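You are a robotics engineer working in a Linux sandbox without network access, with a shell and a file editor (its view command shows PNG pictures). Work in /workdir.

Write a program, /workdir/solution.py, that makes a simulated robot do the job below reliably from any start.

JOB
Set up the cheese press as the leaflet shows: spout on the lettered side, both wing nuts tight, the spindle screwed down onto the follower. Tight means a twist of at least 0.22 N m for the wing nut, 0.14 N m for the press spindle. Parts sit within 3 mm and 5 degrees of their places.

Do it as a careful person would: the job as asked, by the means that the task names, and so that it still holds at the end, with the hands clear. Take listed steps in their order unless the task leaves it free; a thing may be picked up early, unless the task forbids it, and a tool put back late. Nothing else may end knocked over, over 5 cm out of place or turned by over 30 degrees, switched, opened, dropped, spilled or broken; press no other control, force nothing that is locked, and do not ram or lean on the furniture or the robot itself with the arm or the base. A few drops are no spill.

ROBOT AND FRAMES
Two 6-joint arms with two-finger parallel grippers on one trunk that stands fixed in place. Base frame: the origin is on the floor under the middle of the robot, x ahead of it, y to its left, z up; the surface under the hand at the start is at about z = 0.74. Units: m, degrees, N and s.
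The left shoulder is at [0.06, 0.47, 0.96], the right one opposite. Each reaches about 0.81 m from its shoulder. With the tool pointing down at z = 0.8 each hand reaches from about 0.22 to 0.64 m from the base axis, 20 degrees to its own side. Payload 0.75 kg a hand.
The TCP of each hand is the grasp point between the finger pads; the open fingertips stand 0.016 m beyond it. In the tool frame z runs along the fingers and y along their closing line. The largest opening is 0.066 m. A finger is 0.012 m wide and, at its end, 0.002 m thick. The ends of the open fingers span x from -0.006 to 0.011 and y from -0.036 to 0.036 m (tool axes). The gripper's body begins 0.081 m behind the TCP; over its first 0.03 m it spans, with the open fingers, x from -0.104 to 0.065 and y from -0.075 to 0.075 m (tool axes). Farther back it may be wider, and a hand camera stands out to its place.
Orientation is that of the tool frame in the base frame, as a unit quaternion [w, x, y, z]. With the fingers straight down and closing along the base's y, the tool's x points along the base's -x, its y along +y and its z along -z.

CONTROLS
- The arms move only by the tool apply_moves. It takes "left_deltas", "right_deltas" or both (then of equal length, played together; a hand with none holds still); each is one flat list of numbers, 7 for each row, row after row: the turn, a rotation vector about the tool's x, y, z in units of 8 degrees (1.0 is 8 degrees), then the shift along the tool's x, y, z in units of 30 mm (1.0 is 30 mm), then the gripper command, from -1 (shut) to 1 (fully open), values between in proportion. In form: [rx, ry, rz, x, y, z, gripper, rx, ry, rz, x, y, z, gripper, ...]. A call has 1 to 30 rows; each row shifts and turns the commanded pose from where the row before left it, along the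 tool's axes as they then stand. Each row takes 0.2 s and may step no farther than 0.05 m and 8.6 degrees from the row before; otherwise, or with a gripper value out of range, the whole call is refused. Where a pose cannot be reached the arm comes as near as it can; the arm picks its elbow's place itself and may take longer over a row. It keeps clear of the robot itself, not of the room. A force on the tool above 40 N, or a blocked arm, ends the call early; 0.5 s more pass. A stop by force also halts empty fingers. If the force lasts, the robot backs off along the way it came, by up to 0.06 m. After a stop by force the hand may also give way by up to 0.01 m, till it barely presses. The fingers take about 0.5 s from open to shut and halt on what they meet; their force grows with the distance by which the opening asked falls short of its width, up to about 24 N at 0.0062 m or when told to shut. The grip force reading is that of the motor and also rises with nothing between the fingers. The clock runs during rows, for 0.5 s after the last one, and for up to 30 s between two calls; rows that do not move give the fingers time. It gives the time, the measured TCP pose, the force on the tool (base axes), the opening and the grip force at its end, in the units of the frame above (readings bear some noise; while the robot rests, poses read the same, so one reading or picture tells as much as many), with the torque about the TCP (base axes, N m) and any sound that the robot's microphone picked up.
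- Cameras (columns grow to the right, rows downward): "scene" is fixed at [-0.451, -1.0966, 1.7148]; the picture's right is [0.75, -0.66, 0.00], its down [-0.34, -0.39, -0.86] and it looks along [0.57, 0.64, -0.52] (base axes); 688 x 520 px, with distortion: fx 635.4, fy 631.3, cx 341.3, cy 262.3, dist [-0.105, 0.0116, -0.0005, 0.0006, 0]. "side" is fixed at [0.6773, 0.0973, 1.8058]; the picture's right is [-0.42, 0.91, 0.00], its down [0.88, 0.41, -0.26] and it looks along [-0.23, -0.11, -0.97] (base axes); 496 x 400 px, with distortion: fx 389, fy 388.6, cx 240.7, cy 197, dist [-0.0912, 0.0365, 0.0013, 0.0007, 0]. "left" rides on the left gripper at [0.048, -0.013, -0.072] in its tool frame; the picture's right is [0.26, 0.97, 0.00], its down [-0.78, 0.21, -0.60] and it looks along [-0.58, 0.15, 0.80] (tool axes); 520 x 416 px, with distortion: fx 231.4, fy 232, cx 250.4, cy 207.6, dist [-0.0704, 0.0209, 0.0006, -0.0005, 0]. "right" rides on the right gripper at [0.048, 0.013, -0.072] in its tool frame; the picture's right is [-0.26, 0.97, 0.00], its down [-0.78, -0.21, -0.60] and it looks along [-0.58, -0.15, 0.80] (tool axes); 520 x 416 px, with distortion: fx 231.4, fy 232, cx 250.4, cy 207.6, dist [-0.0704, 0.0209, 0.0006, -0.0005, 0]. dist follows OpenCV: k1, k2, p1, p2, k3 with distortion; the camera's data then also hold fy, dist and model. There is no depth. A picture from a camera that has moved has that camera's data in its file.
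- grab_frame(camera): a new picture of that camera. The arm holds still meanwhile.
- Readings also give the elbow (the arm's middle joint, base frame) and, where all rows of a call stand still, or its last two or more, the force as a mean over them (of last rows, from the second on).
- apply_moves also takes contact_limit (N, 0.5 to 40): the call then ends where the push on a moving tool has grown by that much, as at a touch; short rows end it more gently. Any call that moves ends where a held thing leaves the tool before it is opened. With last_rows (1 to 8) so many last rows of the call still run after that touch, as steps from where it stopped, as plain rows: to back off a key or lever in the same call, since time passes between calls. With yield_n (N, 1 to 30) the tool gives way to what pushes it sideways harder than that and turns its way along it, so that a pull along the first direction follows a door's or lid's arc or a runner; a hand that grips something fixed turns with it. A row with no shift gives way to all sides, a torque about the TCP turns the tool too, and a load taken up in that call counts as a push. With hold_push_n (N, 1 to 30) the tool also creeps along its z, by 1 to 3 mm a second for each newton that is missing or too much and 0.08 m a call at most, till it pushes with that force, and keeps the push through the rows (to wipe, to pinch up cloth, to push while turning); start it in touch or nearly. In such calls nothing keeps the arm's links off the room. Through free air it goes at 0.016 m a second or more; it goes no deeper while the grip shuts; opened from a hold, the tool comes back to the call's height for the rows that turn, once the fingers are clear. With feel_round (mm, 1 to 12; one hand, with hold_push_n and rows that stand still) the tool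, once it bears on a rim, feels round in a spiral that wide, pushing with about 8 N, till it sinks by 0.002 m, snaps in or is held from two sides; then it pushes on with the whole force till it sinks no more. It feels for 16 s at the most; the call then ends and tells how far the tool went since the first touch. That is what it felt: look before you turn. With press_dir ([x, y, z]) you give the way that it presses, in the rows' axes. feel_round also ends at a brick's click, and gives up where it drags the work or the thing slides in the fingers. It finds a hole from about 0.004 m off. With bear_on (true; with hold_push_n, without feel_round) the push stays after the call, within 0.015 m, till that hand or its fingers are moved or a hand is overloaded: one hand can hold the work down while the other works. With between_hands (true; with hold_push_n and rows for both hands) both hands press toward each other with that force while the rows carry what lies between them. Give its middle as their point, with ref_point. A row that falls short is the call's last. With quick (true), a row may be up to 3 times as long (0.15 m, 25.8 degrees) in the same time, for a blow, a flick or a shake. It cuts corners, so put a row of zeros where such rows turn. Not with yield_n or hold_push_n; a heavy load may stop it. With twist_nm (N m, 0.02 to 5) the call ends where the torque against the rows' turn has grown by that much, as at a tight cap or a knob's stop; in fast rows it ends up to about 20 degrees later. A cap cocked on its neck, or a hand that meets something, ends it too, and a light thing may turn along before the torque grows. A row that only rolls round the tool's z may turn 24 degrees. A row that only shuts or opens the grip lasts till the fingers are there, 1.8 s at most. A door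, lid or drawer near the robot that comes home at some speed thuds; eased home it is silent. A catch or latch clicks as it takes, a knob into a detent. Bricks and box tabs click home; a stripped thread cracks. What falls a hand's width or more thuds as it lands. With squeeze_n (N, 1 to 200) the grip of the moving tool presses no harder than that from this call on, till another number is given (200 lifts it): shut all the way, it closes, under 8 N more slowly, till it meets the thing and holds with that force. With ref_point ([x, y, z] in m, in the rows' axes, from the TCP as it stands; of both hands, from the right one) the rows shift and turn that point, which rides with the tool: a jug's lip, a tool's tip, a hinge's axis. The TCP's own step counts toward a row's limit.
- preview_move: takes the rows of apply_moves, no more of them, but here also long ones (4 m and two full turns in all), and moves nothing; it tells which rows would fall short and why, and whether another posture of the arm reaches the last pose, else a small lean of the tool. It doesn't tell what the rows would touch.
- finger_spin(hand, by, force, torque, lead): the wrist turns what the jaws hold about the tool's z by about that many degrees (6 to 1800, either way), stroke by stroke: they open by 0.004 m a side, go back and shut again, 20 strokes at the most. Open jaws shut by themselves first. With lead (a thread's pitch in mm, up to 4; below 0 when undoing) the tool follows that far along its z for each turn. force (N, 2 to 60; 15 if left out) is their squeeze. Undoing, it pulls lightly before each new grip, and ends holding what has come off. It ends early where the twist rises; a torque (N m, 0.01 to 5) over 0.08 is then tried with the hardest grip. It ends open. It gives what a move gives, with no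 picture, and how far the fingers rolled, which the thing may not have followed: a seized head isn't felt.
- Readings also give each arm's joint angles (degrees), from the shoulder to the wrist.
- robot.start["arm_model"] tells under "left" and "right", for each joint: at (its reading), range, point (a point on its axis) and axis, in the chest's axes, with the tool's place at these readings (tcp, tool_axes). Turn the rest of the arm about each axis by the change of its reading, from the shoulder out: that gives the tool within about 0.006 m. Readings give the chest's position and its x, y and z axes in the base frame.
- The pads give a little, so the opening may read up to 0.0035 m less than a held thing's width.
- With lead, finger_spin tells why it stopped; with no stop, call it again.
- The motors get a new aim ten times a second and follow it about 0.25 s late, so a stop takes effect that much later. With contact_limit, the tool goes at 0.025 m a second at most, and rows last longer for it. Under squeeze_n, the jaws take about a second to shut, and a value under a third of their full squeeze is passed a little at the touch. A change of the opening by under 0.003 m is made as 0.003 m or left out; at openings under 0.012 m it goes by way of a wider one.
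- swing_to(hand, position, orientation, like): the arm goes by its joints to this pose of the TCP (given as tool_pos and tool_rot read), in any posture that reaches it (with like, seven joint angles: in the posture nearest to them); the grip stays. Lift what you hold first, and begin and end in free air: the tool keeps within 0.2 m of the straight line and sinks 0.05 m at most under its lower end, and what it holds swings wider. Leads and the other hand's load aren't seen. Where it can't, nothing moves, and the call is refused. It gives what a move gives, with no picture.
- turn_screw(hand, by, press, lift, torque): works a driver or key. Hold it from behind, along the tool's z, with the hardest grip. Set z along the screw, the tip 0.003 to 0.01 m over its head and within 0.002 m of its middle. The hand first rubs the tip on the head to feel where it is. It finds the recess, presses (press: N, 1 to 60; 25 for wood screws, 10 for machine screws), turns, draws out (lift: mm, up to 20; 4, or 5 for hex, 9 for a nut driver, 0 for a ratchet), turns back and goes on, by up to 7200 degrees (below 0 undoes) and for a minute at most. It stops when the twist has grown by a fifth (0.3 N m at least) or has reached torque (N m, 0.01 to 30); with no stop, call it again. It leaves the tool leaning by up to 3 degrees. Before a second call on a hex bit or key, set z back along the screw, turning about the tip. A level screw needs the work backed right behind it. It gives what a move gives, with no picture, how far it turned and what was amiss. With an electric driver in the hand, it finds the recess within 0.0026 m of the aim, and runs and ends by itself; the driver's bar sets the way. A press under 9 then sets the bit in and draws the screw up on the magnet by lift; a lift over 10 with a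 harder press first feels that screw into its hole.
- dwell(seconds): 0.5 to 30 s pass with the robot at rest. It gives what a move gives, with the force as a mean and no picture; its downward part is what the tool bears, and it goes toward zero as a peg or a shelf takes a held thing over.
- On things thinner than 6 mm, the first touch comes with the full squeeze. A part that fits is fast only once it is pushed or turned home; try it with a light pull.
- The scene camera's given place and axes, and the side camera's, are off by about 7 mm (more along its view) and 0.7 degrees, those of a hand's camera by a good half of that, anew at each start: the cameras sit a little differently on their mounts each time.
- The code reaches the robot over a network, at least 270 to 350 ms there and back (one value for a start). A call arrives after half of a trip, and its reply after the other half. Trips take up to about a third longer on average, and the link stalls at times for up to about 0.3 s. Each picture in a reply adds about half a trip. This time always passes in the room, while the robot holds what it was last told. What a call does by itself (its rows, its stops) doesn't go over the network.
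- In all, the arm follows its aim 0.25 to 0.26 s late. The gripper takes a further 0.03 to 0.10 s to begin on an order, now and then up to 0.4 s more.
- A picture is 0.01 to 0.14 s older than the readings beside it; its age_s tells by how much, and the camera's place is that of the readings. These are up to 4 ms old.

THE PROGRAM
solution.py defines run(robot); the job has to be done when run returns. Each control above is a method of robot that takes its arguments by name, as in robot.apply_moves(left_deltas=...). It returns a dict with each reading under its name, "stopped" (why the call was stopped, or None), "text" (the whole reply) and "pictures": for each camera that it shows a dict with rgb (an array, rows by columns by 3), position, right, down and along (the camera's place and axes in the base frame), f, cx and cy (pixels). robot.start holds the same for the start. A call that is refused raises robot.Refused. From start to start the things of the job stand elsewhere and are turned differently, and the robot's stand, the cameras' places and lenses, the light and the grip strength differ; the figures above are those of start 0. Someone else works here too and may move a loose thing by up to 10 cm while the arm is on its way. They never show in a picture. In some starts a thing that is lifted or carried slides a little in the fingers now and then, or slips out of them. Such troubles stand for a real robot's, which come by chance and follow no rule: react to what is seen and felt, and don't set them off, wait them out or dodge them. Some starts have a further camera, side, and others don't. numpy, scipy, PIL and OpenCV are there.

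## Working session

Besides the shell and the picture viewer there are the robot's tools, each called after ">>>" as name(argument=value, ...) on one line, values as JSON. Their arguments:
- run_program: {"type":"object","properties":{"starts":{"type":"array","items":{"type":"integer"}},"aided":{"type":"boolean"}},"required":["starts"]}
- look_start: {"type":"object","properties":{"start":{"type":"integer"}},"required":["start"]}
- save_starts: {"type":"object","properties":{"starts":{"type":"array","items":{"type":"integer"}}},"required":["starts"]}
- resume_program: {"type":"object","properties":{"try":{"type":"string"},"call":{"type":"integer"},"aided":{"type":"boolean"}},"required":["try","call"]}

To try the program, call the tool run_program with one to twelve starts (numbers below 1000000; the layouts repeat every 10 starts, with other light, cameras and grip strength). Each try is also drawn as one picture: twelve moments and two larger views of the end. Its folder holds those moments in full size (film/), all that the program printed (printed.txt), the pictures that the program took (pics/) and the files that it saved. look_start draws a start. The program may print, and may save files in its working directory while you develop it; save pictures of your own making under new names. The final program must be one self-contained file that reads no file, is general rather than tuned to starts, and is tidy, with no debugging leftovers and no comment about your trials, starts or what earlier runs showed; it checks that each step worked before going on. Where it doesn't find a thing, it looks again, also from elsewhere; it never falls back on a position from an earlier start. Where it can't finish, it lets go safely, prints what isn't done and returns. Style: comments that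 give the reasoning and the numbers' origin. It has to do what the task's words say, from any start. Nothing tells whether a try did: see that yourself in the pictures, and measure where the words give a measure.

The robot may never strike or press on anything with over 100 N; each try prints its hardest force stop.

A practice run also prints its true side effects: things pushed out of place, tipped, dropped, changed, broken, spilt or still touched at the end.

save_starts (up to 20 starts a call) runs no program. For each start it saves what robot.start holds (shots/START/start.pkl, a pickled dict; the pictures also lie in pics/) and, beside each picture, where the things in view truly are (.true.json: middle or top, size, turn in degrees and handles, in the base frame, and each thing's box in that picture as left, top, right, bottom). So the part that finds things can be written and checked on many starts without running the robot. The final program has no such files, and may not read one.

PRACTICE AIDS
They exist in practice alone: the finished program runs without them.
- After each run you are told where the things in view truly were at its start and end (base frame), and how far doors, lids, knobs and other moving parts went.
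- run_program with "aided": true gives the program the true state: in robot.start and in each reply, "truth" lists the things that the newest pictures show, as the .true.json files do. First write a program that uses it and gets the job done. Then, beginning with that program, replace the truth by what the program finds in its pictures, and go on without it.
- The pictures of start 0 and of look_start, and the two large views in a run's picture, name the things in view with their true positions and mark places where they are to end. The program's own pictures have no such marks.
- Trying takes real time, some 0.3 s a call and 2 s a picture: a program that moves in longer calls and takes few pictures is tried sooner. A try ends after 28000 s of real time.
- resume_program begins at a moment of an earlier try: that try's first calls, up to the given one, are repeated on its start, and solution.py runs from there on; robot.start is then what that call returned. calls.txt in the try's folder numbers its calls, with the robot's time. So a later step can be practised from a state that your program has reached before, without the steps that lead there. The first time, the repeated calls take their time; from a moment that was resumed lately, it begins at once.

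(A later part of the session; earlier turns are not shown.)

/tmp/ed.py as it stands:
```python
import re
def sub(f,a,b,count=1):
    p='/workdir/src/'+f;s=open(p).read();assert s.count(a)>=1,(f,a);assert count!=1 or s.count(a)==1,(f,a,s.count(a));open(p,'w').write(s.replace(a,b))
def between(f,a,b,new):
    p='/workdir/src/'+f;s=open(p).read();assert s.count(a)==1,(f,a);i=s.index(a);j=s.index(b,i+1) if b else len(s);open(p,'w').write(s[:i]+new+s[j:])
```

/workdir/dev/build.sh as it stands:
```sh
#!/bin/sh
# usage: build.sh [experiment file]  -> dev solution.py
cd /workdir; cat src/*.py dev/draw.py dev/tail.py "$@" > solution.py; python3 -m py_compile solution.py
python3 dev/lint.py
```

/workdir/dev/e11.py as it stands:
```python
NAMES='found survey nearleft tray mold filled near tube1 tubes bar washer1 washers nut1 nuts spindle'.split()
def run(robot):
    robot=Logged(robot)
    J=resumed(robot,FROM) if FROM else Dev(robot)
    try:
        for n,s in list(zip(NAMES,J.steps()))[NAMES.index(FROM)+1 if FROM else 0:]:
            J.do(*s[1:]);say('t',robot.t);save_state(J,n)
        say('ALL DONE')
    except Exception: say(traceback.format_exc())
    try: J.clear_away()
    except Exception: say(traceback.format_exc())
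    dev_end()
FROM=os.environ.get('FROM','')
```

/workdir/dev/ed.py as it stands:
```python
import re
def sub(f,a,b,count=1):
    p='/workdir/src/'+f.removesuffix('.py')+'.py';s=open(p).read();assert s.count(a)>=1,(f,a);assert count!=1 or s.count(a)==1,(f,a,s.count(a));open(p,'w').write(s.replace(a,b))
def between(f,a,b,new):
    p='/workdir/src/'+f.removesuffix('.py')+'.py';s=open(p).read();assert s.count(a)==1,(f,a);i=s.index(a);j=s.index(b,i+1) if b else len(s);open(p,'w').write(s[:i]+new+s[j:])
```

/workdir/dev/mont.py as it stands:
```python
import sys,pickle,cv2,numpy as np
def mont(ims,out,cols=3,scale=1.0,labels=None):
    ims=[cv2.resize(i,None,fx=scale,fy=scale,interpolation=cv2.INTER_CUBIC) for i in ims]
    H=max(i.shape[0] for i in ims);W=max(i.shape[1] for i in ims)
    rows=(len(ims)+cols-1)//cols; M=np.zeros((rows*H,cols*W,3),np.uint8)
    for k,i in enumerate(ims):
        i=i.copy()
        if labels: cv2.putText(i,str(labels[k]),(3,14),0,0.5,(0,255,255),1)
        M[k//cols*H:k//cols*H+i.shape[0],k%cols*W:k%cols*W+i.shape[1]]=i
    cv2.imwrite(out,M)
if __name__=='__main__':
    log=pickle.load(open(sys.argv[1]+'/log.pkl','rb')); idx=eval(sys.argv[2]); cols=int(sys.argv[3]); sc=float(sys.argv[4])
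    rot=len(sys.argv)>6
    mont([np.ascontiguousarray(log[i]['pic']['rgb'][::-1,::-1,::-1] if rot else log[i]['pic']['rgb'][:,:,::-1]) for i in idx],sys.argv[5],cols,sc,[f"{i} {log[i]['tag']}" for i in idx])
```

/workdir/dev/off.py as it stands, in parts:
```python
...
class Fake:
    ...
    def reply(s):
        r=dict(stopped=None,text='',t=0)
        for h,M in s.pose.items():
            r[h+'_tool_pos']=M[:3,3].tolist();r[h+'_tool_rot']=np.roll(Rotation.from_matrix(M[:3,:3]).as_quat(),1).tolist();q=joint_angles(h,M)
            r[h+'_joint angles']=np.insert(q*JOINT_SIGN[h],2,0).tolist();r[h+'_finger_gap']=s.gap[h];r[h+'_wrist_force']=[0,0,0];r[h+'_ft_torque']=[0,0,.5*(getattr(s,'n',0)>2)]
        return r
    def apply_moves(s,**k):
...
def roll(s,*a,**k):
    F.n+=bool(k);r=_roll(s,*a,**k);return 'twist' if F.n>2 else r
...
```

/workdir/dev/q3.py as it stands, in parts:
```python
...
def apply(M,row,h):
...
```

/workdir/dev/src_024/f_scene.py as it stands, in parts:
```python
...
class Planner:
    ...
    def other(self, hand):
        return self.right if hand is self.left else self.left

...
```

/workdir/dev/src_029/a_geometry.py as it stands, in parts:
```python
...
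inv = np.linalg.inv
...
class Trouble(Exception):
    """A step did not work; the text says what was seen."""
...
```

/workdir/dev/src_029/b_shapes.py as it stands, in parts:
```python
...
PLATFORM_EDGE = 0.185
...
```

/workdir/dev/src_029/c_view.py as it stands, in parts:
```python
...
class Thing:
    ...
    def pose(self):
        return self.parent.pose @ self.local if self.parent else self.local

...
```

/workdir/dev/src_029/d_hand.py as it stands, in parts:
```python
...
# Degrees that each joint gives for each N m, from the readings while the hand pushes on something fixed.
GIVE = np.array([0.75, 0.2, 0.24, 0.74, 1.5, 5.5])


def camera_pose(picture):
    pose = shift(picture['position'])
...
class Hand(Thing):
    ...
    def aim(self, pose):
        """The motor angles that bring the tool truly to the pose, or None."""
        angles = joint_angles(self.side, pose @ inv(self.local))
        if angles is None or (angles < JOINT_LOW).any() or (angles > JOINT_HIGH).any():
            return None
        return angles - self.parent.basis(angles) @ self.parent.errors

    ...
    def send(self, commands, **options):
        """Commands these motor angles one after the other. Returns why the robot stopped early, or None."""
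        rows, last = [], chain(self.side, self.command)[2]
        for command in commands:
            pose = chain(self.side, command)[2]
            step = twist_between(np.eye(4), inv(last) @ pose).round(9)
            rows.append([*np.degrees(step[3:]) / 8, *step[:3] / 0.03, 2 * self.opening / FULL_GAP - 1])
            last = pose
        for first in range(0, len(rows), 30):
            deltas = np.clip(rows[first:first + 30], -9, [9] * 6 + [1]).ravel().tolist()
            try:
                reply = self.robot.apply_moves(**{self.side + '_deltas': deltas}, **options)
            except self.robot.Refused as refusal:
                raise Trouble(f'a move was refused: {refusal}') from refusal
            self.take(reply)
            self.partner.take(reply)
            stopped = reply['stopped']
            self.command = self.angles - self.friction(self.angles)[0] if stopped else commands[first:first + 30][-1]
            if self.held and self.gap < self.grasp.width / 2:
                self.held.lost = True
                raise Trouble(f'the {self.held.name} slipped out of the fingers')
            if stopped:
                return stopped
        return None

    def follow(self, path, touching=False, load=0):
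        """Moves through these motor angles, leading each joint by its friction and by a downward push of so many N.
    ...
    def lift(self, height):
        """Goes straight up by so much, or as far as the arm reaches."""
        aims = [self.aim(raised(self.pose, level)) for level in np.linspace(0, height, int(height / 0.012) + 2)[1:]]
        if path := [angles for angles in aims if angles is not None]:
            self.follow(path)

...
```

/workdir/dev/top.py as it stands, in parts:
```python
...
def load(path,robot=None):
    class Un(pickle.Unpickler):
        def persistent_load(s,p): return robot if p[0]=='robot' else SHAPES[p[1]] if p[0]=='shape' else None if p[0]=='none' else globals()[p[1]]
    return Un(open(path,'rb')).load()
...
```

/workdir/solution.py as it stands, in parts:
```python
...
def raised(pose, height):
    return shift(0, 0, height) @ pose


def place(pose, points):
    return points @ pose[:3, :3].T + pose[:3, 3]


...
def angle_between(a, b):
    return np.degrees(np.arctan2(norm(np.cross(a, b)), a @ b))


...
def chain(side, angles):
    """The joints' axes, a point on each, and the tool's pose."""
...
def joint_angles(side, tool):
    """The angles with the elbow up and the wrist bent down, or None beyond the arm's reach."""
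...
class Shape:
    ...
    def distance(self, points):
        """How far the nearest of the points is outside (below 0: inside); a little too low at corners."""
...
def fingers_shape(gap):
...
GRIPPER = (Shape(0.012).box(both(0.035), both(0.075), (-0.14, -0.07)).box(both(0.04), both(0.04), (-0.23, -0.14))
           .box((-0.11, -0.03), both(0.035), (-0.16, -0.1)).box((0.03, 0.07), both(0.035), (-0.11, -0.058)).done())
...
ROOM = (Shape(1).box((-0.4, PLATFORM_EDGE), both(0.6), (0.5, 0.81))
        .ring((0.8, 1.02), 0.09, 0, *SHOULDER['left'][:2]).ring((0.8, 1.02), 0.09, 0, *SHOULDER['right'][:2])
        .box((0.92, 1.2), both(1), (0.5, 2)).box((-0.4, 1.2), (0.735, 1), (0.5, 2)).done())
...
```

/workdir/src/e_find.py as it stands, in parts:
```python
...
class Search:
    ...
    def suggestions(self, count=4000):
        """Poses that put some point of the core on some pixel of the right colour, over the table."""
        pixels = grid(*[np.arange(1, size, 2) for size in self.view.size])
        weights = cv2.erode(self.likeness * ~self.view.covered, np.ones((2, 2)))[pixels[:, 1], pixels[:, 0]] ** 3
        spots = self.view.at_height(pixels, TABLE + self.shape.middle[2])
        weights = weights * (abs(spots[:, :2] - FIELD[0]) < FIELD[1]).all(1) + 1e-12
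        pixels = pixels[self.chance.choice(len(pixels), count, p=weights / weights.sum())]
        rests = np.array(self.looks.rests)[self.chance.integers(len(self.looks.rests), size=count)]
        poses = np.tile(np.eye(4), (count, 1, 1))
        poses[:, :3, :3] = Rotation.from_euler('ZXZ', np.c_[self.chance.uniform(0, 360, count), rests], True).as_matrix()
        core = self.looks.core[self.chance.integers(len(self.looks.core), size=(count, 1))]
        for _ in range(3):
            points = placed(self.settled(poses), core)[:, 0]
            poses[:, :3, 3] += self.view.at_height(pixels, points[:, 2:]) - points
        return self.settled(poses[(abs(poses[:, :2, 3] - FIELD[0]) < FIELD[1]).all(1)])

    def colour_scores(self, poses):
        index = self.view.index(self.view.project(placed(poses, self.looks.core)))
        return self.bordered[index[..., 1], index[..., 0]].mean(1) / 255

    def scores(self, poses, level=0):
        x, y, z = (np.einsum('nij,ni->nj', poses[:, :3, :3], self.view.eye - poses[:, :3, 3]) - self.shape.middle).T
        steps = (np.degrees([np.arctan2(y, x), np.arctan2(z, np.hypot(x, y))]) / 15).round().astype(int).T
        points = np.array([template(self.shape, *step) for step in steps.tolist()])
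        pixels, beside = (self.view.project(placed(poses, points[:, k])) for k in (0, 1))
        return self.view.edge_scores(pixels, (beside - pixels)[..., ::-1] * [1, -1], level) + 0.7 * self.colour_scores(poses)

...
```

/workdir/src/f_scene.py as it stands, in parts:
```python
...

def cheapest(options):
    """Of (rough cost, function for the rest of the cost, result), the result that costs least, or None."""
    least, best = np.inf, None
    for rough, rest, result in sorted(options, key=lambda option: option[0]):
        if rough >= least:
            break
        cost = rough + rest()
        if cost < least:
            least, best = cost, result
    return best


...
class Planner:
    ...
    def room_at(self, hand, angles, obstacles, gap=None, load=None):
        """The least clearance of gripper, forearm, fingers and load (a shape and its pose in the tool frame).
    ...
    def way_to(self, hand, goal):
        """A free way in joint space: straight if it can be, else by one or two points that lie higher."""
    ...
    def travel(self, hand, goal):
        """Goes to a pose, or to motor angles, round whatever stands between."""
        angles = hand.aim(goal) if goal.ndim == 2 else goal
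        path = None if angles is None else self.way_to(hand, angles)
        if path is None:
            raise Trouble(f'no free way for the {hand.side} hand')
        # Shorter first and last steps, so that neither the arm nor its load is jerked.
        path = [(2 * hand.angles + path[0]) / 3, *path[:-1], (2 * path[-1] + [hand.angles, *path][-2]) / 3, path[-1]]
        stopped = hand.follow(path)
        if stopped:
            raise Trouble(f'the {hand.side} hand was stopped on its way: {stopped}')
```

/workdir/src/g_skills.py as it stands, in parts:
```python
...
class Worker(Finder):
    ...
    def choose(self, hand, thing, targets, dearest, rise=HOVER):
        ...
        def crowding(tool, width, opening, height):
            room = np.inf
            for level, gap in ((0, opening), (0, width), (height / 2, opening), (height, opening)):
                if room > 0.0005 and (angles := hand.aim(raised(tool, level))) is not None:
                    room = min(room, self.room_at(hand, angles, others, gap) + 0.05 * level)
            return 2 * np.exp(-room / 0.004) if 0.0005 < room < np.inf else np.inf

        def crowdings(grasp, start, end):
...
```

```bash
cd /workdir; cp dev/solution_029.py solution.py; ls runs/032*; cd dev; cat > q87.py <<'E'
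from devlib import *
import re
out=pickle.load(open(glob.glob('/workdir/runs/032*/**/probe.pkl',recursive=True)[0],'rb'))
res=[];other={}
for top,text in out:
    m=re.search(r"\(row (\d+): ([^;]*); short by ([\d.]+) m",text)
    if not m: other[text[:40]]=other.get(text[:40],0)+1; continue
    k,why,short=int(m[1]),m[2],float(m[3])
    if k==1 or 'body' not in why: other[(k==1,why)]=other.get((k==1,why),0)+1; continue
    p=raised(top,-0.01*(k-1)+min(short,0.01));a=joint_angles('right',p)
    if a is None: continue
    piv=chain('right',a)[1]
    sk=place(p,GRIPPER.skin);d=np.array([ROOM.distance(s[None]) for s in sk]);i=d.argmin()
    res.append((d.min(),p[:3,3].round(3),round(angle_between(p[:3,2],-Z)),GRIPPER.skin[i].round(3),sk[i].round(3),piv[3].round(3),round(ROOM.distance(np.linspace(piv[2],piv[3],12)),3),round(ROOM.distance(place(p,fingers_shape(0.066).skin)),3)))
print(other)
for r in sorted(res,key=lambda r:r[0]): print(round(r[0],3),*r[1:])
E
python3 q87.py
```

```text
calls.txt
film
film.png
printed.txt
probe.pkl
solution.py
{(True, 'joint 6 at its end (1 is at the shoulder)'): 19, (True, 'joint 4 at its end (1 is at the shoulder)'): 26, 'every row is in reach': 18, (False, 'joint 6 at its end (1 is at the shoulder)'): 2, (True, 'the arm is stretched'): 2, (True, "the arm can't take that pose from this posture"): 1}
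-0.028 [ 0.326 -0.002  0.86 ] 85 [-0.11  -0.035 -0.16 ] [ 0.157 -0.039  0.765] [ 0.145 -0.083  0.878] 0.068 0.045
-0.024 [ 0.317 -0.214  0.884] 94 [-0.093 -0.035 -0.16 ] [ 0.161 -0.241  0.781] [ 0.133 -0.291  0.872] 0.062 0.041
-0.008 [ 0.319 -0.156  0.905] 87 [-0.11  -0.035 -0.142] [ 0.171 -0.126  0.802] [ 0.12  -0.163  0.915] 0.105 0.066
-0.006 [ 0.302 -0.179  0.857] 83 [ 0.07  -0.035 -0.11 ] [ 0.179 -0.175  0.801] [ 0.115 -0.116  0.882] 0.072 0.029
-0.005 [ 0.294 -0.117  0.865] 85 [ 0.07  -0.035 -0.104] [ 0.179 -0.117  0.805] [ 0.105 -0.056  0.883] 0.073 0.035
-0.004 [0.301 0.031 0.875] 95 [-0.059 -0.035 -0.16 ] [ 0.181 -0.073  0.804] [ 0.183 -0.129  0.859] 0.049 0.028
-0.003 [ 0.327 -0.177  0.877] 94 [-0.059 -0.035 -0.16 ] [ 0.182 -0.242  0.807] [ 0.168 -0.296  0.862] 0.052 0.044
0.0 [0.28  0.047 0.884] 92 [ 0.07   0.029 -0.11 ] [0.171 0.025 0.81 ] [ 0.101 -0.041  0.877] 0.067 0.045
0.001 [ 0.272 -0.052  0.888] 94 [ 0.07   0.018 -0.11 ] [0.186 0.011 0.811] [0.094 0.039 0.876] 0.066 0.047
0.004 [ 0.317 -0.241  0.829] 58 [-0.035 -0.075 -0.099] [ 0.189 -0.245  0.811] [ 0.147 -0.252  0.934] 0.098 0.03
0.005 [ 0.29  -0.096  0.929] 91 [-0.11  -0.029 -0.16 ] [ 0.153 -0.177  0.815] [ 0.14  -0.227  0.924] 0.113 0.085
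0.006 [0.308 0.019 0.875] 89 [ 0.07   0.035 -0.11 ] [0.191 0.011 0.807] [ 0.121 -0.053  0.879] 0.069 0.039
0.008 [0.311 0.106 0.838] 80 [ 0.035  0.075 -0.088] [0.193 0.092 0.818] [ 0.174 -0.035  0.872] 0.062 0.023
0.009 [0.306 0.081 0.88 ] 91 [ 0.063  0.035 -0.11 ] [0.194 0.1   0.815] [0.109 0.053 0.877] 0.067 0.042
0.009 [ 0.31  -0.137  0.92 ] 85 [-0.11   0.035 -0.106] [ 0.191 -0.121  0.819] [ 0.129 -0.054  0.937] 0.127 0.084
0.01 [0.317 0.029 0.856] 81 [ 0.07  -0.035 -0.11 ] [0.195 0.005 0.803] [0.121 0.047 0.886] 0.076 0.053
0.011 [ 0.309 -0.031  0.878] 90 [ 0.07   0.035 -0.11 ] [ 0.196 -0.008  0.809] [ 0.111 -0.053  0.879] 0.069 0.046
0.015 [ 0.213 -0.191  0.838] 44 [ 0.07   0.035 -0.058] [ 0.133 -0.137  0.825] [ 0.098 -0.114  0.981] 0.131 0.017
0.015 [0.278 0.12  0.918] 81 [-0.11  -0.029 -0.1  ] [0.186 0.043 0.825] [ 0.163 -0.04   0.95 ] 0.14 0.088
0.016 [ 0.252 -0.067  0.866] 57 [-0.11  -0.035 -0.1  ] [ 0.105 -0.077  0.826] [ 0.085 -0.049  0.974] 0.145 0.035
0.017 [ 0.256 -0.122  0.89 ] 83 [ 0.07   0.029 -0.058] [ 0.199 -0.078  0.827] [ 0.063 -0.075  0.913] 0.103 0.061
0.019 [0.194 0.071 0.888] 80 [ 0.07   0.029 -0.058] [0.12  0.079 0.829] [0.005 0.016 0.921] 0.111 0.063
0.019 [ 0.326 -0.059  0.86 ] 84 [ 0.07  -0.035 -0.11 ] [ 0.204 -0.065  0.802] [ 0.133 -0.012  0.88 ] 0.07 0.053
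0.019 [ 0.306 -0.202  0.785] 25 [-0.11  -0.035 -0.1  ] [ 0.185 -0.12   0.829] [ 0.249 -0.141  0.966] 0.137 0.052
0.02 [ 0.238 -0.001  0.907] 94 [ 0.07   0.029 -0.11 ] [0.133 0.029 0.83 ] [0.039 0.001 0.894] 0.084 0.066
0.02 [0.197 0.002 0.906] 93 [ 0.07   0.029 -0.11 ] [ 0.091 -0.029  0.83 ] [ 0.027 -0.102  0.895] 0.085 0.065
0.02 [ 0.205 -0.085  0.895] 85 [ 0.07   0.029 -0.058] [ 0.151 -0.041  0.83 ] [ 0.013 -0.035  0.912] 0.102 0.064
0.02 [ 0.242 -0.073  0.897] 87 [ 0.07   0.029 -0.058] [ 0.188 -0.032  0.83 ] [ 0.047 -0.032  0.908] 0.098 0.064
0.021 [ 0.199 -0.026  0.899] 88 [ 0.07   0.029 -0.058] [ 0.136 -0.003  0.831] [-0.    -0.044  0.906] 0.096 0.064
0.021 [ 0.207 -0.117  0.909] 94 [ 0.07   0.029 -0.11 ] [ 0.115 -0.058  0.831] [ 0.016 -0.059  0.895] 0.085 0.067
0.021 [ 0.241 -0.167  0.9  ] 89 [ 0.07   0.029 -0.058] [ 0.19  -0.125  0.831] [ 0.047 -0.119  0.905] 0.095 0.065
0.021 [0.244 0.067 0.905] 92 [ 0.07   0.029 -0.11 ] [0.133 0.072 0.831] [0.05  0.022 0.898] 0.088 0.066
0.022 [0.215 0.054 0.899] 87 [ 0.07   0.029 -0.058] [0.148 0.064 0.832] [ 0.025 -0.005  0.908] 0.098 0.065
0.022 [ 0.231 -0.074  0.9  ] 88 [ 0.07   0.029 -0.058] [ 0.169 -0.05   0.832] [ 0.032 -0.092  0.906] 0.096 0.065
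0.022 [0.231 0.104 0.905] 92 [ 0.07   0.029 -0.11 ] [0.12  0.093 0.832] [0.044 0.034 0.899] 0.089 0.066
0.023 [ 0.319 -0.004  0.885] 92 [ 0.05  -0.035 -0.11 ] [ 0.208 -0.025  0.831] [0.122 0.022 0.877] 0.067 0.056
0.024 [0.286 0.041 0.93 ] 82 [-0.11  -0.029 -0.1  ] [ 0.185 -0.021  0.834] [ 0.148 -0.101  0.957] 0.14 0.098
0.025 [ 0.249 -0.211  0.765] 0 [-0.035  0.044 -0.07 ] [ 0.205 -0.176  0.835] [ 0.25  -0.21   0.965] 0.13 0.003
0.025 [ 0.318 -0.247  0.827] 38 [-0.11  -0.035 -0.1  ] [ 0.167 -0.224  0.835] [ 0.195 -0.24   0.984] 0.105 0.059
0.027 [ 0.277 -0.207  0.93 ] 81 [-0.11  -0.029 -0.1  ] [ 0.172 -0.15   0.837] [ 0.086 -0.159  0.96 ] 0.127 0.099
0.027 [0.22  0.031 0.928] 80 [-0.11  -0.029 -0.1  ] [0.107 0.076 0.837] [0.025 0.058 0.962] 0.152 0.099
0.027 [ 0.24  -0.013  0.96 ] 95 [-0.11  -0.029 -0.16 ] [ 0.091 -0.045  0.837] [ 0.058 -0.091  0.943] 0.133 0.112
0.027 [ 0.253 -0.01   0.845] 45 [ 0.035  0.075 -0.07 ] [0.156 0.037 0.837] [0.121 0.038 0.987] 0.161 0.017
0.028 [0.234 0.006 0.94 ] 86 [-0.11  -0.029 -0.1  ] [0.129 0.044 0.838] [0.036 0.023 0.955] 0.145 0.103
0.028 [0.231 0.063 0.867] 58 [-0.035  0.075 -0.07 ] [0.141 0.012 0.838] [ 0.111 -0.056  0.973] 0.147 0.022
0.028 [ 0.192 -0.014  0.935] 83 [-0.11  -0.029 -0.1  ] [ 0.076 -0.015  0.838] [ 0.001 -0.066  0.959] 0.143 0.102
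0.028 [ 0.213 -0.121  0.936] 83 [-0.11  -0.029 -0.1  ] [ 0.116 -0.058  0.838] [ 0.025 -0.059  0.959] 0.141 0.102
0.028 [ 0.256 -0.149  0.957] 93 [-0.11  -0.029 -0.16 ] [ 0.136 -0.049  0.838] [ 0.082 -0.052  0.946] 0.136 0.111
0.029 [ 0.244 -0.162  0.94 ] 85 [-0.11  -0.029 -0.1  ] [ 0.158 -0.09   0.839] [ 0.064 -0.078  0.956] 0.146 0.104
0.029 [0.252 0.014 0.936] 83 [-0.11  -0.029 -0.1  ] [0.136 0.012 0.839] [ 0.06  -0.038  0.96 ] 0.149 0.103
0.029 [ 0.262 -0.138  0.938] 84 [-0.11  -0.029 -0.1  ] [ 0.155 -0.098  0.839] [ 0.064 -0.118  0.958] 0.138 0.103
0.029 [ 0.263 -0.203  0.93 ] 80 [-0.11  -0.029 -0.1  ] [ 0.175 -0.12   0.839] [ 0.091 -0.107  0.964] 0.141 0.1
0.029 [ 0.28  -0.128  0.934] 82 [-0.11  -0.029 -0.1  ] [ 0.166 -0.097  0.839] [ 0.082 -0.126  0.962] 0.133 0.102
0.029 [ 0.265 -0.079  0.94 ] 85 [-0.11  -0.029 -0.1  ] [ 0.168 -0.138  0.839] [ 0.127 -0.223  0.958] 0.102 0.104
0.029 [0.22  0.008 0.955] 92 [-0.11  -0.029 -0.16 ] [0.073 0.068 0.839] [0.025 0.048 0.948] 0.138 0.11
0.029 [ 0.292 -0.202  0.94 ] 85 [-0.11  -0.029 -0.1  ] [ 0.179 -0.203  0.839] [ 0.101 -0.256  0.958] 0.084 0.104
0.029 [ 0.266 -0.102  0.94 ] 85 [-0.11  -0.029 -0.1  ] [ 0.153 -0.11   0.839] [ 0.078 -0.167  0.958] 0.122 0.104
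0.029 [0.258 0.081 0.935] 82 [-0.11  -0.029 -0.1  ] [0.144 0.051 0.839] [ 0.085 -0.015  0.962] 0.141 0.103
0.03 [0.235 0.023 0.94 ] 85 [-0.11  -0.029 -0.1  ] [0.122 0.01  0.84 ] [ 0.05  -0.05   0.958] 0.144 0.104
0.03 [ 0.252 -0.092  0.959] 93 [-0.11  -0.029 -0.16 ] [ 0.105 -0.04   0.84 ] [ 0.055 -0.062  0.947] 0.137 0.113
0.03 [0.301 0.007 0.934] 82 [-0.11  -0.029 -0.1  ] [0.189 0.047 0.84 ] [0.104 0.025 0.963] 0.153 0.103
0.03 [ 0.24  -0.117  0.959] 93 [-0.11  -0.029 -0.16 ] [ 0.101 -0.189  0.84 ] [ 0.083 -0.24   0.948] 0.091 0.113
0.03 [ 0.195 -0.216  0.949] 89 [-0.11  -0.029 -0.1  ] [ 0.094 -0.186  0.84 ] [-0.004 -0.214  0.952] 0.108 0.103
0.031 [ 0.195 -0.092  0.945] 87 [-0.11  -0.029 -0.1  ] [ 0.094 -0.135  0.841] [ 0.039 -0.216  0.956] 0.102 0.107
0.031 [ 0.292 -0.058  0.945] 87 [-0.11  -0.029 -0.1  ] [ 0.189 -0.021  0.841] [ 0.093 -0.043  0.956] 0.146 0.107
0.031 [ 0.213 -0.199  0.948] 88 [-0.11  -0.029 -0.1  ] [ 0.11  -0.171  0.841] [ 0.013 -0.2    0.954] 0.108 0.108
0.031 [ 0.282 -0.058  0.95 ] 89 [-0.11  -0.029 -0.1  ] [ 0.186 -0.016  0.841] [ 0.084 -0.033  0.952] 0.142 0.109
0.031 [0.231 0.034 0.956] 92 [-0.11  -0.029 -0.16 ] [ 0.098 -0.052  0.841] [ 0.087 -0.103  0.95 ] 0.137 0.112
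0.031 [ 0.22  -0.066  0.949] 89 [-0.11  -0.029 -0.1  ] [ 0.13  -0.009  0.841] [ 0.029 -0.01   0.954] 0.144 0.109
0.031 [ 0.286 -0.025  0.944] 86 [-0.11  -0.029 -0.1  ] [0.179 0.006 0.841] [ 0.087 -0.022  0.958] 0.143 0.107
0.031 [ 0.285 -0.202  0.949] 89 [-0.11  -0.029 -0.1  ] [ 0.182 -0.172  0.841] [ 0.085 -0.201  0.954] 0.108 0.109
0.032 [ 0.251 -0.184  0.95 ] 89 [-0.11  -0.029 -0.1  ] [ 0.171 -0.115  0.842] [ 0.07  -0.1    0.953] 0.136 0.109
0.032 [ 0.286 -0.051  0.945] 86 [-0.11  -0.029 -0.1  ] [ 0.176 -0.066  0.842] [ 0.102 -0.128  0.959] 0.134 0.108
0.032 [0.277 0.072 0.95 ] 89 [-0.11  -0.029 -0.1  ] [0.17  0.068 0.842] [0.087 0.011 0.955] 0.145 0.11
0.033 [ 0.256 -0.105  0.838] 39 [ 0.035  0.075 -0.07 ] [ 0.173 -0.176  0.843] [ 0.142 -0.161  0.993] 0.125 0.014
0.036 [0.224 0.08  0.865] 51 [ 0.07   0.035 -0.058] [0.16  0.008 0.846] [0.087 0.007 0.991] 0.141 0.022
0.04 [ 0.225 -0.222  0.837] 36 [-0.11   0.035 -0.1  ] [ 0.076 -0.193  0.85 ] [ 0.111 -0.195  0.998] 0.112 0.018
0.043 [ 0.205 -0.104  0.834] 34 [-0.11   0.035 -0.1  ] [ 0.102 -0.216  0.853] [ 0.132 -0.189  1.   ] 0.113 0.016
0.044 [ 0.225 -0.153  0.84 ] 29 [ 0.07   0.035 -0.058] [ 0.131 -0.173  0.854] [ 0.13  -0.16   1.015] 0.12 0.011
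0.044 [ 0.203 -0.105  0.79 ] 6 [ 0.018 -0.075 -0.07 ] [ 0.229 -0.027  0.854] [ 0.222 -0.095  0.989] 0.142 0.004
0.047 [ 0.211 -0.246  0.81 ] 19 [-0.035 -0.069 -0.07 ] [ 0.232 -0.154  0.855] [ 0.253 -0.196  0.999] 0.126 0.002
0.055 [ 0.22  -0.097  0.807] 1 [ 0.03  -0.018 -0.058] [ 0.24  -0.067  0.865] [ 0.224 -0.098  1.007] 0.149 0.006
0.059 [ 0.223 -0.107  0.81 ] 3 [ 0.03  -0.006 -0.058] [ 0.244 -0.089  0.869] [ 0.223 -0.119  1.009] 0.139 0.008
0.06 [ 0.229 -0.162  0.849] 29 [-0.035  0.075 -0.07 ] [ 0.124 -0.145  0.87 ] [ 0.133 -0.141  1.023] 0.133 0.014
0.065 [ 0.197 -0.07   0.85 ] 36 [ 0.05  -0.035 -0.058] [ 0.248 -0.008  0.875] [ 0.311 -0.043  1.011] 0.143 0.02
0.066 [0.205 0.022 0.854] 26 [ 0.07  -0.006 -0.058] [ 0.243 -0.058  0.876] [ 0.253 -0.052  1.033] 0.154 0.029
0.07 [0.227 0.014 0.847] 24 [ 0.035  0.075 -0.07 ] [0.124 0.008 0.88 ] [0.149 0.032 1.03 ] 0.147 0.013
0.07 [ 0.202 -0.245  0.84 ] 22 [-0.029 -0.075 -0.07 ] [ 0.247 -0.157  0.88 ] [ 0.265 -0.202  1.025] 0.132 0.026
0.07 [ 0.214 -0.122  0.83 ] 14 [-0.035 -0.075 -0.07 ] [ 0.255 -0.035  0.879] [ 0.243 -0.085  1.024] 0.15 0.012
0.074 [ 0.217 -0.114  0.828] 12 [-0.035 -0.075 -0.07 ] [ 0.138 -0.066  0.884] [ 0.176 -0.118  1.023] 0.14 0.01
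0.077 [ 0.218 -0.216  0.85 ] 14 [ 0.07   0.035 -0.058] [ 0.158 -0.283  0.887] [ 0.187 -0.253  1.044] 0.103 0.019
0.09 [0.2   0.022 0.865] 21 [-0.035  0.075 -0.07 ] [0.101 0.05  0.9  ] [0.129 0.04  1.051] 0.144 0.028
```

```bash
cd /workdir/dev; python3 - <<'E'
from ed import *
sub('d_hand', """GIVE = np.array([0.75, 0.2, 0.24, 0.74, 1.5, 5.5])
""", """GIVE = np.array([0.75, 0.2, 0.24, 0.74, 1.5, 5.5])
# The robot also ends a call at a row that would come too near its own body, and tells that only in its text.
CUT_SHORT = 'a row fell short'
""")
sub('d_hand', """            stopped = reply['stopped']
""", """            stopped = reply['stopped'] or (CUT_SHORT if f'{self.side} hand out of reach' in reply['text'] else None)
            say('SHORT' if stopped is CUT_SHORT else '', reply['text'][-300:]) if stopped is CUT_SHORT else None
""")
sub('f_scene', """        path = None if angles is None else self.way_to(hand, angles)
        if path is None:
            raise Trouble(f'no free way for the {hand.side} hand')
        # Shorter first and last steps, so that neither the arm nor its load is jerked.
        path = [(2 * hand.angles + path[0]) / 3, *path[:-1], (2 * path[-1] + [hand.angles, *path][-2]) / 3, path[-1]]
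        stopped = hand.follow(path)
        if stopped:
            raise Trouble(f'the {hand.side} hand was stopped on its way: {stopped}')
""", """        for _ in range(3):
            path = None if angles is None else self.way_to(hand, angles)
            if path is None:
                raise Trouble(f'no free way for the {hand.side} hand')
            # Shorter first and last steps, so that neither the arm nor its load is jerked.
            path = [(2 * hand.angles + path[0]) / 3, *path[:-1], (2 * path[-1] + [hand.angles, *path][-2]) / 3, path[-1]]
            stopped = hand.follow(path)
            # A way that the robot cuts short will do if it ends about a row from the goal; else one is sought from higher up.
            if not stopped or stopped is CUT_SHORT and abs(hand.angles - angles).max() < 15:
                return
            if stopped is not CUT_SHORT:
                break
            hand.lift(0.06)
        raise Trouble(f'the {hand.side} hand was stopped on its way: {stopped}')
""")
sub('f_scene', """def cheapest(options):""", """def shyness(side, angles):
    \"\"\"The centimetres by which the gripper dips into what the robot keeps clear over its platform.

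    preview_move puts that at z = 0.84, by the motors' own reckoning; a push needs 15 mm more.\"\"\"
    x, _, z = place(chain(side, angles)[2], GRIPPER.skin).T
    return 100 * max(0, np.minimum(PLATFORM_EDGE - x, 0.855 - z).max())


def cheapest(options):""")
sub('g_skills', """            room = np.inf
            for level, gap in ((0, opening), (0, width), (height / 2, opening), (height, opening)):
                if room > 0.0005 and (angles := hand.aim(raised(tool, level))) is not None:
                    room = min(room, self.room_at(hand, angles, others, gap) + 0.05 * level)
            return 2 * np.exp(-room / 0.004) if 0.0005 < room < np.inf else np.inf
""", """            room, dip = np.inf, 0
            for level, gap in ((0, opening), (0, width), (height / 2, opening), (height, opening)):
                if room > 0.0005 and (angles := hand.aim(raised(tool, level))) is not None:
                    room = min(room, self.room_at(hand, angles, others, gap) + 0.05 * level)
                    dip = max(dip, shyness(hand.side, angles))
            return 2 * np.exp(-room / 0.004) + dip if 0.0005 < room < np.inf else np.inf
""")
E
cd ..; grep -n "stopped\|\.follow(\|\.move(\|\.send(\|\.roll(" src/*.py | grep -v "^src/d_hand"; cat dev/off.py | head -60
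```

```text
src/b_shapes.py:36:        for start, end in itertools.chain(zip(layers.reshape(-1, 3), np.roll(layers, 1, 1).reshape(-1, 3)),
src/f_scene.py:105:            stopped = hand.follow(path)
src/f_scene.py:107:            if not stopped or stopped is CUT_SHORT and abs(hand.angles - angles).max() < 15:
src/f_scene.py:109:            if stopped is not CUT_SHORT:
src/f_scene.py:112:        raise Trouble(f'the {hand.side} hand was stopped on its way: {stopped}')
src/j_job.py:42:        hand.move(raised(tool, max(0, TABLE - lowest) - 0.002), 0.005, touching=True)
src/j_job.py:130:            stopped = hand.move(tool, touching=True)
src/j_job.py:133:            self.belief.fade(base, 1, spread([80, 80, 0], [0, 0, 60]) * (norm(step) + 0.01) * (3 if stopped else 1))
src/j_job.py:138:            if stopped or not 0.003 < hand.gap < 0.011 or creep > 0.008:
src/j_job.py:143:        hand.move(raised(hand.pose, HOVER) @ shift(0, 0, -0.03))
src/k_press.py:46:        hand.move(self.tool(mouth + 0.012))
src/k_press.py:250:                hand.move(tool(SCREW_HOVER))
src/k_press.py:251:                hand.move(tool(0.012))
src/k_press.py:275:            hand.roll(hand.command[5] + 2.5, 2.5)
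src/k_press.py:288:            stopped = hand.roll(STROKE_END, 6, twist_nm=0.1)
src/k_press.py:290:            tight = (stopped or hand.torque > 0.12) and self.tighten(screw.torque)
src/k_press.py:295:            hand.roll(wrapped(hand.command[5] - STROKE + 60, 180) - 60, 24)
# loads the dev build offline with a kinematic stand-in robot; pictures are blank, so only logic is tested
import sys,os,numpy as np
import tempfile;os.chdir(tempfile.mkdtemp(prefix='off'))
exec(compile(open('/workdir/solution.py').read(),'solution.py','exec'))
class Fake:
    Refused=KeyError
    def __init__(s): s.start={};s.J=None
    def reply(s):
        r=dict(stopped=None,text='',t=0)
        for h,M in s.pose.items():
            r[h+'_tool_pos']=M[:3,3].tolist();r[h+'_tool_rot']=np.roll(Rotation.from_matrix(M[:3,:3]).as_quat(),1).tolist();q=joint_angles(h,M)
            r[h+'_joint angles']=np.insert(q*JOINT_SIGN[h],2,0).tolist();r[h+'_finger_gap']=s.gap[h];r[h+'_wrist_force']=[0,0,0];r[h+'_ft_torque']=[0,0,.5*(getattr(s,'n',0)>2)]
        return r
    def apply_moves(s,**k):
        for hand in s.J.hands:
            h=hand.side
            if h+'_deltas' in k:
                for row in np.reshape(k[h+'_deltas'],(-1,7)):
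                    assert norm(row[3:6])*.03<.05 and (norm(row[:3])*8<8.6 or norm(row[:2])<1e-6 and abs(row[2])<=3.0001),row
                    s.cmd[h]=s.cmd[h]@nudged(np.eye(4),np.r_[row[3:6]*.03,np.radians(row[:3]*8)]);s.gap[h]=max(.033*(row[6]+1),s.width)
                if 'feel_round' in k: s.cmd[h]=raised(s.cmd[h],-.008)
                q=joint_angles(h,s.cmd[h]);s.pose[h]=chain(h,q+hand.friction(q)[0])[2]
        return s.reply()
_fr=Hand.friction
Hand.friction=lambda s,a:(_fr(s,a)[0],np.zeros(6)+1e-4)
F=Fake();F.width=0;_load=load_state
def load_state(robot,path):
    J=F.J=_load(robot,path);F.pose={h.side:chain(h.side,h.angles)[2] for h in J.hands};F.cmd={h.side:chain(h.side,h.command)[2] for h in J.hands};F.gap={h.side:h.gap for h in J.hands};exec(os.environ.get('PRE',''),globals(),dict(J=J));return J
class V: pass
def look(s,hand,*a,view=None):
    v=V();v.fits={t:1 for t in s.things};v.hand=hand;v.eye=hand.camera.pose[:3,3];return v
Dev.look=look;_take=Dev.take
def take(s,hand,thing,grasp,*a,**k): F.width=grasp.width;_take(s,hand,thing,grasp,*a,**k)
Dev.take=take
_drag=Dev.drag
def drag(s,*a): F.width=.006;_drag(s,*a)
Dev.drag=drag
def find(s,hand,thing):
    thing.lost=False
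    if not thing.parent: thing.local=raised(thing.local,-.001)
    if thing.name in RIGHTING and angle_between(thing.pose[:3,2],Z)<62: thing.local=shift(*thing.pose[:2,3],TABLE)@turn(Z,heading(thing.pose[:3,0]))
    if thing.name=='nut' and angle_between(thing.pose[:3,2],Z)<40: thing.local=shift(*thing.pose[:2,3],TABLE)@turn(Z,heading(thing.pose[:3,0]))
Dev.find=find
def locate(s,thing,rod,screw):
    F.width=0;F.n=0;s.attach(thing,s.base,NUDGED,s.seat(rod,screw.seat)@turn(Z,30));return True
Dev.on_thread=locate
_roll=Hand.roll
def roll(s,*a,**k):
    F.n+=bool(k);r=_roll(s,*a,**k);return 'twist' if F.n>2 else r
Hand.roll=roll
run(F);print(open('dev.txt').read()[-int(sys.argv[1]) if len(sys.argv)>1 else -2500:])
```

```bash
cd /workdir; sh dev/build.sh dev/e11.py; cp solution.py /tmp/devsol.py; sed 's#/workdir/solution.py#/tmp/devsol.py#' dev/off.py > /tmp/off.py
(FROM=survey STATE=/workdir/runs/028_start76/survey.state python3 /tmp/off.py 100000 > /tmp/o1.txt 2>&1 &) ; (FROM=nut1 STATE=/workdir/runs/028_start79/nut1.state python3 /tmp/off.py 100000 > /tmp/o2.txt 2>&1 &)
cat > solution.py <<'E'
import numpy as np
from scipy.spatial.transform import Rotation as R
def run(robot):
    r = robot.start
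    def rot(r): return R.from_quat(np.roll(r['right_tool_rot'], -1))
    def rows(r, d, n=1):
        s = rot(r).inv().apply(d) / 0.03 / n
        return [0, 0, 0, *map(float, s), 1] * n
    def show(n, r): print(n, r['t'], r['right_tool_pos'], r['right_joint angles'], r['stopped'], [l for l in r['text'].splitlines() if 'reach' in l or 'short' in l])
    show('start', r)
    r = robot.apply_moves(right_deltas=rows(r, [0, 0, -0.14], 7) + rows(r, [0, 0, 0.14], 7)); show('down and up', r)
    r = robot.apply_moves(right_deltas=rows(r, [0, -0.08, 0.06], 4)); show('away', r)
    r = robot.apply_moves(right_deltas=[0, 0, -2.5, 0, 0, 0, 1] * 8 + [0, 0, 2.5, 0, 0, 0, 1] * 8); show('roll and back', r)
    r = robot.apply_moves(right_deltas=[0, 0, 2.5, 0, 0, 0, 1] * 2); show('roll 40', r)
    r = robot.apply_moves(right_deltas=rows(r, [0, -0.36, 0.0], 12) + rows(r, [0, 0.36, 0.0], 12)); show('in and back', r)
E
```

```text
(no output)
```

>>> resume_program(try="029_start86", call=725)

```text
start 86: the program ran to its end; ended at 1469 s after 5 calls; force stops 0; side effects: none; picture: runs/033_start86/film.png
truly, at the start (base frame, m): cheese press base middle [0.547, 0.009, 0.843], turned -90.0 degrees; whey tray middle [0.5, 0.284, 0.75], turned -93.0 degrees; cheese mold middle [0.458, 0.433, 0.782], turned 146.0 degrees; wooden follower middle [0.743, 0.368, 0.762], turned -85.0 degrees; crossbar middle [0.379, 0.051, 0.75], turned -106.0 degrees; pillar tube middle [0.524, -0.21, 0.812], turned -94.0 degrees; press washer middle [0.412, -0.203, 0.762], turned -94.0 degrees; pillar tube middle [0.52, -0.279, 0.812], turned -94.0 degrees; press washer middle [0.408, -0.272, 0.762], turned -94.0 degrees; wing nut middle [0.356, -0.416, 0.749], turned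 89.0 degrees; wing nut middle [0.621, -0.389, 0.749], turned 61.0 degrees; press spindle middle [0.316, -0.319, 0.754], turned 147.0 degrees; press parts board middle [0.464, -0.286, 0.762], turned -94.0 degrees
truly, at the end (base frame, m): cheese press base middle [0.342, -0.023, 0.843], turned -31.0 degrees; whey tray middle [0.33, -0.042, 0.785], turned -31.0 degrees; cheese mold middle [0.341, -0.022, 0.821], turned 178.0 degrees; wooden follower middle [0.342, -0.022, 0.859], turned 164.0 degrees; crossbar middle [0.342, -0.023, 0.91], turned 149.0 degrees; pillar tube middle [0.423, -0.072, 0.837], turned -109.0 degrees; press washer middle [0.423, -0.072, 0.922], turned -36.0 degrees; pillar tube middle [0.26, 0.027, 0.837], turned -96.0 degrees; press washer middle [0.261, 0.026, 0.922], turned -125.0 degrees; wing nut middle [0.621, -0.389, 0.749], turned 61.0 degrees; press spindle middle [0.316, -0.319, 0.754], turned 147.0 degrees; press parts board middle [0.464, -0.287, 0.762], turned -94.0 degrees
start 1458.8 [0.259, 0.0059, 1.0636] [87.2, 21.5, 0.0, 107.8, -115.4, 77.1, -45.1] None []
down and up 1460.9 [0.2582, 0.0062, 0.968] [87.3, 34.9, 0.0, 108.8, -117.7, 83.9, -31.8] None ["right hand out of reach, approached as far as the arm can: row 6 (row 6: the arm would meet the robot's body; short by 0.016 m and 0.0 degrees)"]
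away 1462.7 [0.2603, -0.0722, 1.0191] [86.4, 17.7, 0.0, 127.2, -118.4, 84.0, -30.5] None []
roll and back 1465.2 [0.2598, -0.0724, 1.0196] [86.4, 17.4, 0.0, 127.5, -118.6, 83.7, -175.1] None ['right hand out of reach, approached as far as the arm can: row 8 (row 8: joint 6 at its end (1 is at the shoulder); short by 0.001 m and 15.0 degrees)']
roll 40 1466.5 [0.2598, -0.0722, 1.02] [86.4, 17.4, 0.0, 127.5, -118.7, 83.7, -135.6] None []
in and back 1469.0 [0.262, -0.2995, 1.0226] [76.4, -12.7, 0.0, 172.7, -128.6, 88.8, -119.5] None ["right hand out of reach, approached as far as the arm can: row 8 (row 8: the arm would meet the robot's body; short by 0.011 m and 0.0 degrees)"]
```

```bash
cd /workdir; cp dev/solution_029.py solution.py; cat runs/033*/printed.txt; grep -a -E "TROUBLE|CHECK|DONE|Error|line " /tmp/o1.txt /tmp/o2.txt | cut -c1-200
```

```text
start 1458.8 [0.259, 0.0059, 1.0636] [87.2, 21.5, 0.0, 107.8, -115.4, 77.1, -45.1] None []
down and up 1460.9 [0.2582, 0.0062, 0.968] [87.3, 34.9, 0.0, 108.8, -117.7, 83.9, -31.8] None ["right hand out of reach, approached as far as the arm can: row 6 (row 6: the arm would meet the robot's body; short by 0.016 m and 0.0 degrees)"]
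away 1462.7 [0.2603, -0.0722, 1.0191] [86.4, 17.7, 0.0, 127.2, -118.4, 84.0, -30.5] None []
roll and back 1465.2 [0.2598, -0.0724, 1.0196] [86.4, 17.4, 0.0, 127.5, -118.6, 83.7, -175.1] None ['right hand out of reach, approached as far as the arm can: row 8 (row 8: joint 6 at its end (1 is at the shoulder); short by 0.001 m and 15.0 degrees)']
roll 40 1466.5 [0.2598, -0.0722, 1.02] [86.4, 17.4, 0.0, 127.5, -118.7, 83.7, -135.6] None []
in and back 1469.0 [0.262, -0.2995, 1.0226] [76.4, -12.7, 0.0, 172.7, -128.6, 88.8, -119.5] None ["right hand out of reach, approached as far as the arm can: row 8 (row 8: the arm would meet the robot's body; short by 0.011 m and 0.0 degrees)"]
/tmp/o2.txt:[54] CHECKPOINT nuts call 54
/tmp/o2.txt:[108] CHECKPOINT spindle call 108
/tmp/o2.txt:[108] ALL DONE
```

```bash
cd /workdir; nproc; ls runs/028_start76/*.state; grep -a -E "TROUBLE|CHECK|DONE|Error|line " /tmp/o1.txt | cut -c1-200; pgrep -fa off.py; cat dev/e11.py; grep -n "def choose" -A14 dev/tail.py
```

```text
2
runs/028_start76/bar.state
runs/028_start76/filled.state
runs/028_start76/found.state
runs/028_start76/mold.state
runs/028_start76/near.state
runs/028_start76/nearleft.state
runs/028_start76/nut1.state
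runs/028_start76/nuts.state
runs/028_start76/spindle.state
runs/028_start76/survey.state
runs/028_start76/tray.state
runs/028_start76/tube1.state
runs/028_start76/tubes.state
runs/028_start76/washer1.state
runs/028_start76/washers.state
NAMES='found survey nearleft tray mold filled near tube1 tubes bar washer1 washers nut1 nuts spindle'.split()
def run(robot):
    robot=Logged(robot)
    J=resumed(robot,FROM) if FROM else Dev(robot)
    try:
        for n,s in list(zip(NAMES,J.steps()))[NAMES.index(FROM)+1 if FROM else 0:]:
            J.do(*s[1:]);say('t',robot.t);save_state(J,n)
        say('ALL DONE')
    except Exception: say(traceback.format_exc())
    try: J.clear_away()
    except Exception: say(traceback.format_exc())
    dev_end()
FROM=os.environ.get('FROM','')
```

```bash
cd /workdir; cat > /tmp/patch.py <<'E'
s=open('/tmp/off.py').read()
s=s.replace("run(F);","""_ch=Dev.choose
import time
def choose(s,hand,thing,targets,*a,**k):
    t=time.time();c=_ch(s,hand,thing,targets,*a,**k)
    if c:
        e=c[1]@c[0].local;b=thing.pose@c[0].local
        print('CHOSE',thing.name,hand.side,'w',c[0].width,'lean',round(angle_between(b[:3,2],-Z)),round(angle_between(e[:3,2],-Z)),'shy',round(shyness(hand.side,hand.aim(b)),1),round(shyness(hand.side,hand.aim(e)),1),'t',round(time.time()-t,1),flush=True)
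    else: print('CHOSE none',thing.name,round(time.time()-t,1),flush=True)
    return c
Dev.choose=choose
run(F);""")
open('/tmp/off2.py','w').write(s)
E
python3 /tmp/patch.py; for k in 76 75 77 78 79 80; do echo == $k; FROM=washers STATE=/workdir/runs/028_start$k/washers.state timeout 100 python3 /tmp/off2.py 100000 2>&1 | grep -a -E "CHOSE|TROUBLE|DONE|Error|line " | cut -c1-160; done;  grep -a -E "TROUBLE|CHECK|DONE|Error|line " /tmp/o1.txt | cut -c1-200
```

```text
== 76
CHOSE none nut 0.1
CHOSE nut right w 0.0145 lean 18 4 shy 0 0 t 5.6
CHOSE nut right w 0.044 lean 5 85 shy 0 0 t 3.3
CHOSE nut right w 0.044 lean 10 99 shy 0 0 t 1.3
CHOSE spindle right w 0.04 lean 10 64 shy 0 0 t 0.7
[140] ALL DONE
== 75
CHOSE nut right w 0.044 lean 25 116 shy 0 0 t 0.4
CHOSE none nut 0.3
CHOSE none nut 0.5
CHOSE none nut 1.0
CHOSE none nut 1.6
CHOSE nut right w 0.0145 lean 23 22 shy 0 0 t 9.0
CHOSE nut right w 0.044 lean 10 80 shy 0 0 t 2.4
CHOSE spindle right w 0.04 lean 11 85 shy 0 0 t 3.8
[146] ALL DONE
== 77
CHOSE nut right w 0.044 lean 10 79 shy 0 0 t 1.5
CHOSE nut right w 0.044 lean 5 92 shy 0 0 t 0.8
CHOSE spindle right w 0.04 lean 5 84 shy 0 0 t 1.8
[131] ALL DONE
== 78
  File "/tmp/off2.py", line 61, in <module>
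  File "solution.py", line 2476, in run
  File "solution.py", line 2465, in resumed
  File "/tmp/off2.py", line 28, in load_state
  File "solution.py", line 2438, in load_state
FileNotFoundError: [Errno 2] No such file or directory: '/workdir/runs/028_start78/washers.state'
== 79
CHOSE nut right w 0.044 lean 5 82 shy 0 0 t 1.2
CHOSE none nut 0.0
CHOSE none nut 0.2
CHOSE none nut 0.4
CHOSE none nut 0.6
CHOSE nut right w 0.0145 lean 41 29 shy 0 0 t 14.4
CHOSE nut right w 0.044 lean 10 80 shy 0 0 t 0.8
CHOSE none spindle 0.0
CHOSE spindle right w 0.02 lean 27 27 shy 0 0 t 0.3
CHOSE spindle right w 0.04 lean 0 73 shy 0 0 t 1.4
[155] ALL DONE
== 80
CHOSE nut right w 0.044 lean 15 75 shy 0 0 t 2.9
CHOSE nut right w 0.044 lean 25 65 shy 0 0 t 0.3
CHOSE spindle right w 0.04 lean 30 62 shy 0 0 t 2.7
[133] ALL DONE
[45] CHECKPOINT nearleft call 45
[62] CHECKPOINT tray call 62
[80] CHECKPOINT mold call 80
[103] CHECKPOINT filled call 103
[103] CHECKPOINT near call 103
[158] CHECKPOINT tube1 call 158
[203] CHECKPOINT tubes call 203
[236] CHECKPOINT bar call 236
[259] CHECKPOINT washer1 call 259
[280] CHECKPOINT washers call 280
[336] CHECKPOINT nut1 call 336
[379] CHECKPOINT nuts call 379
[424] CHECKPOINT spindle call 424
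[424] ALL DONE
```

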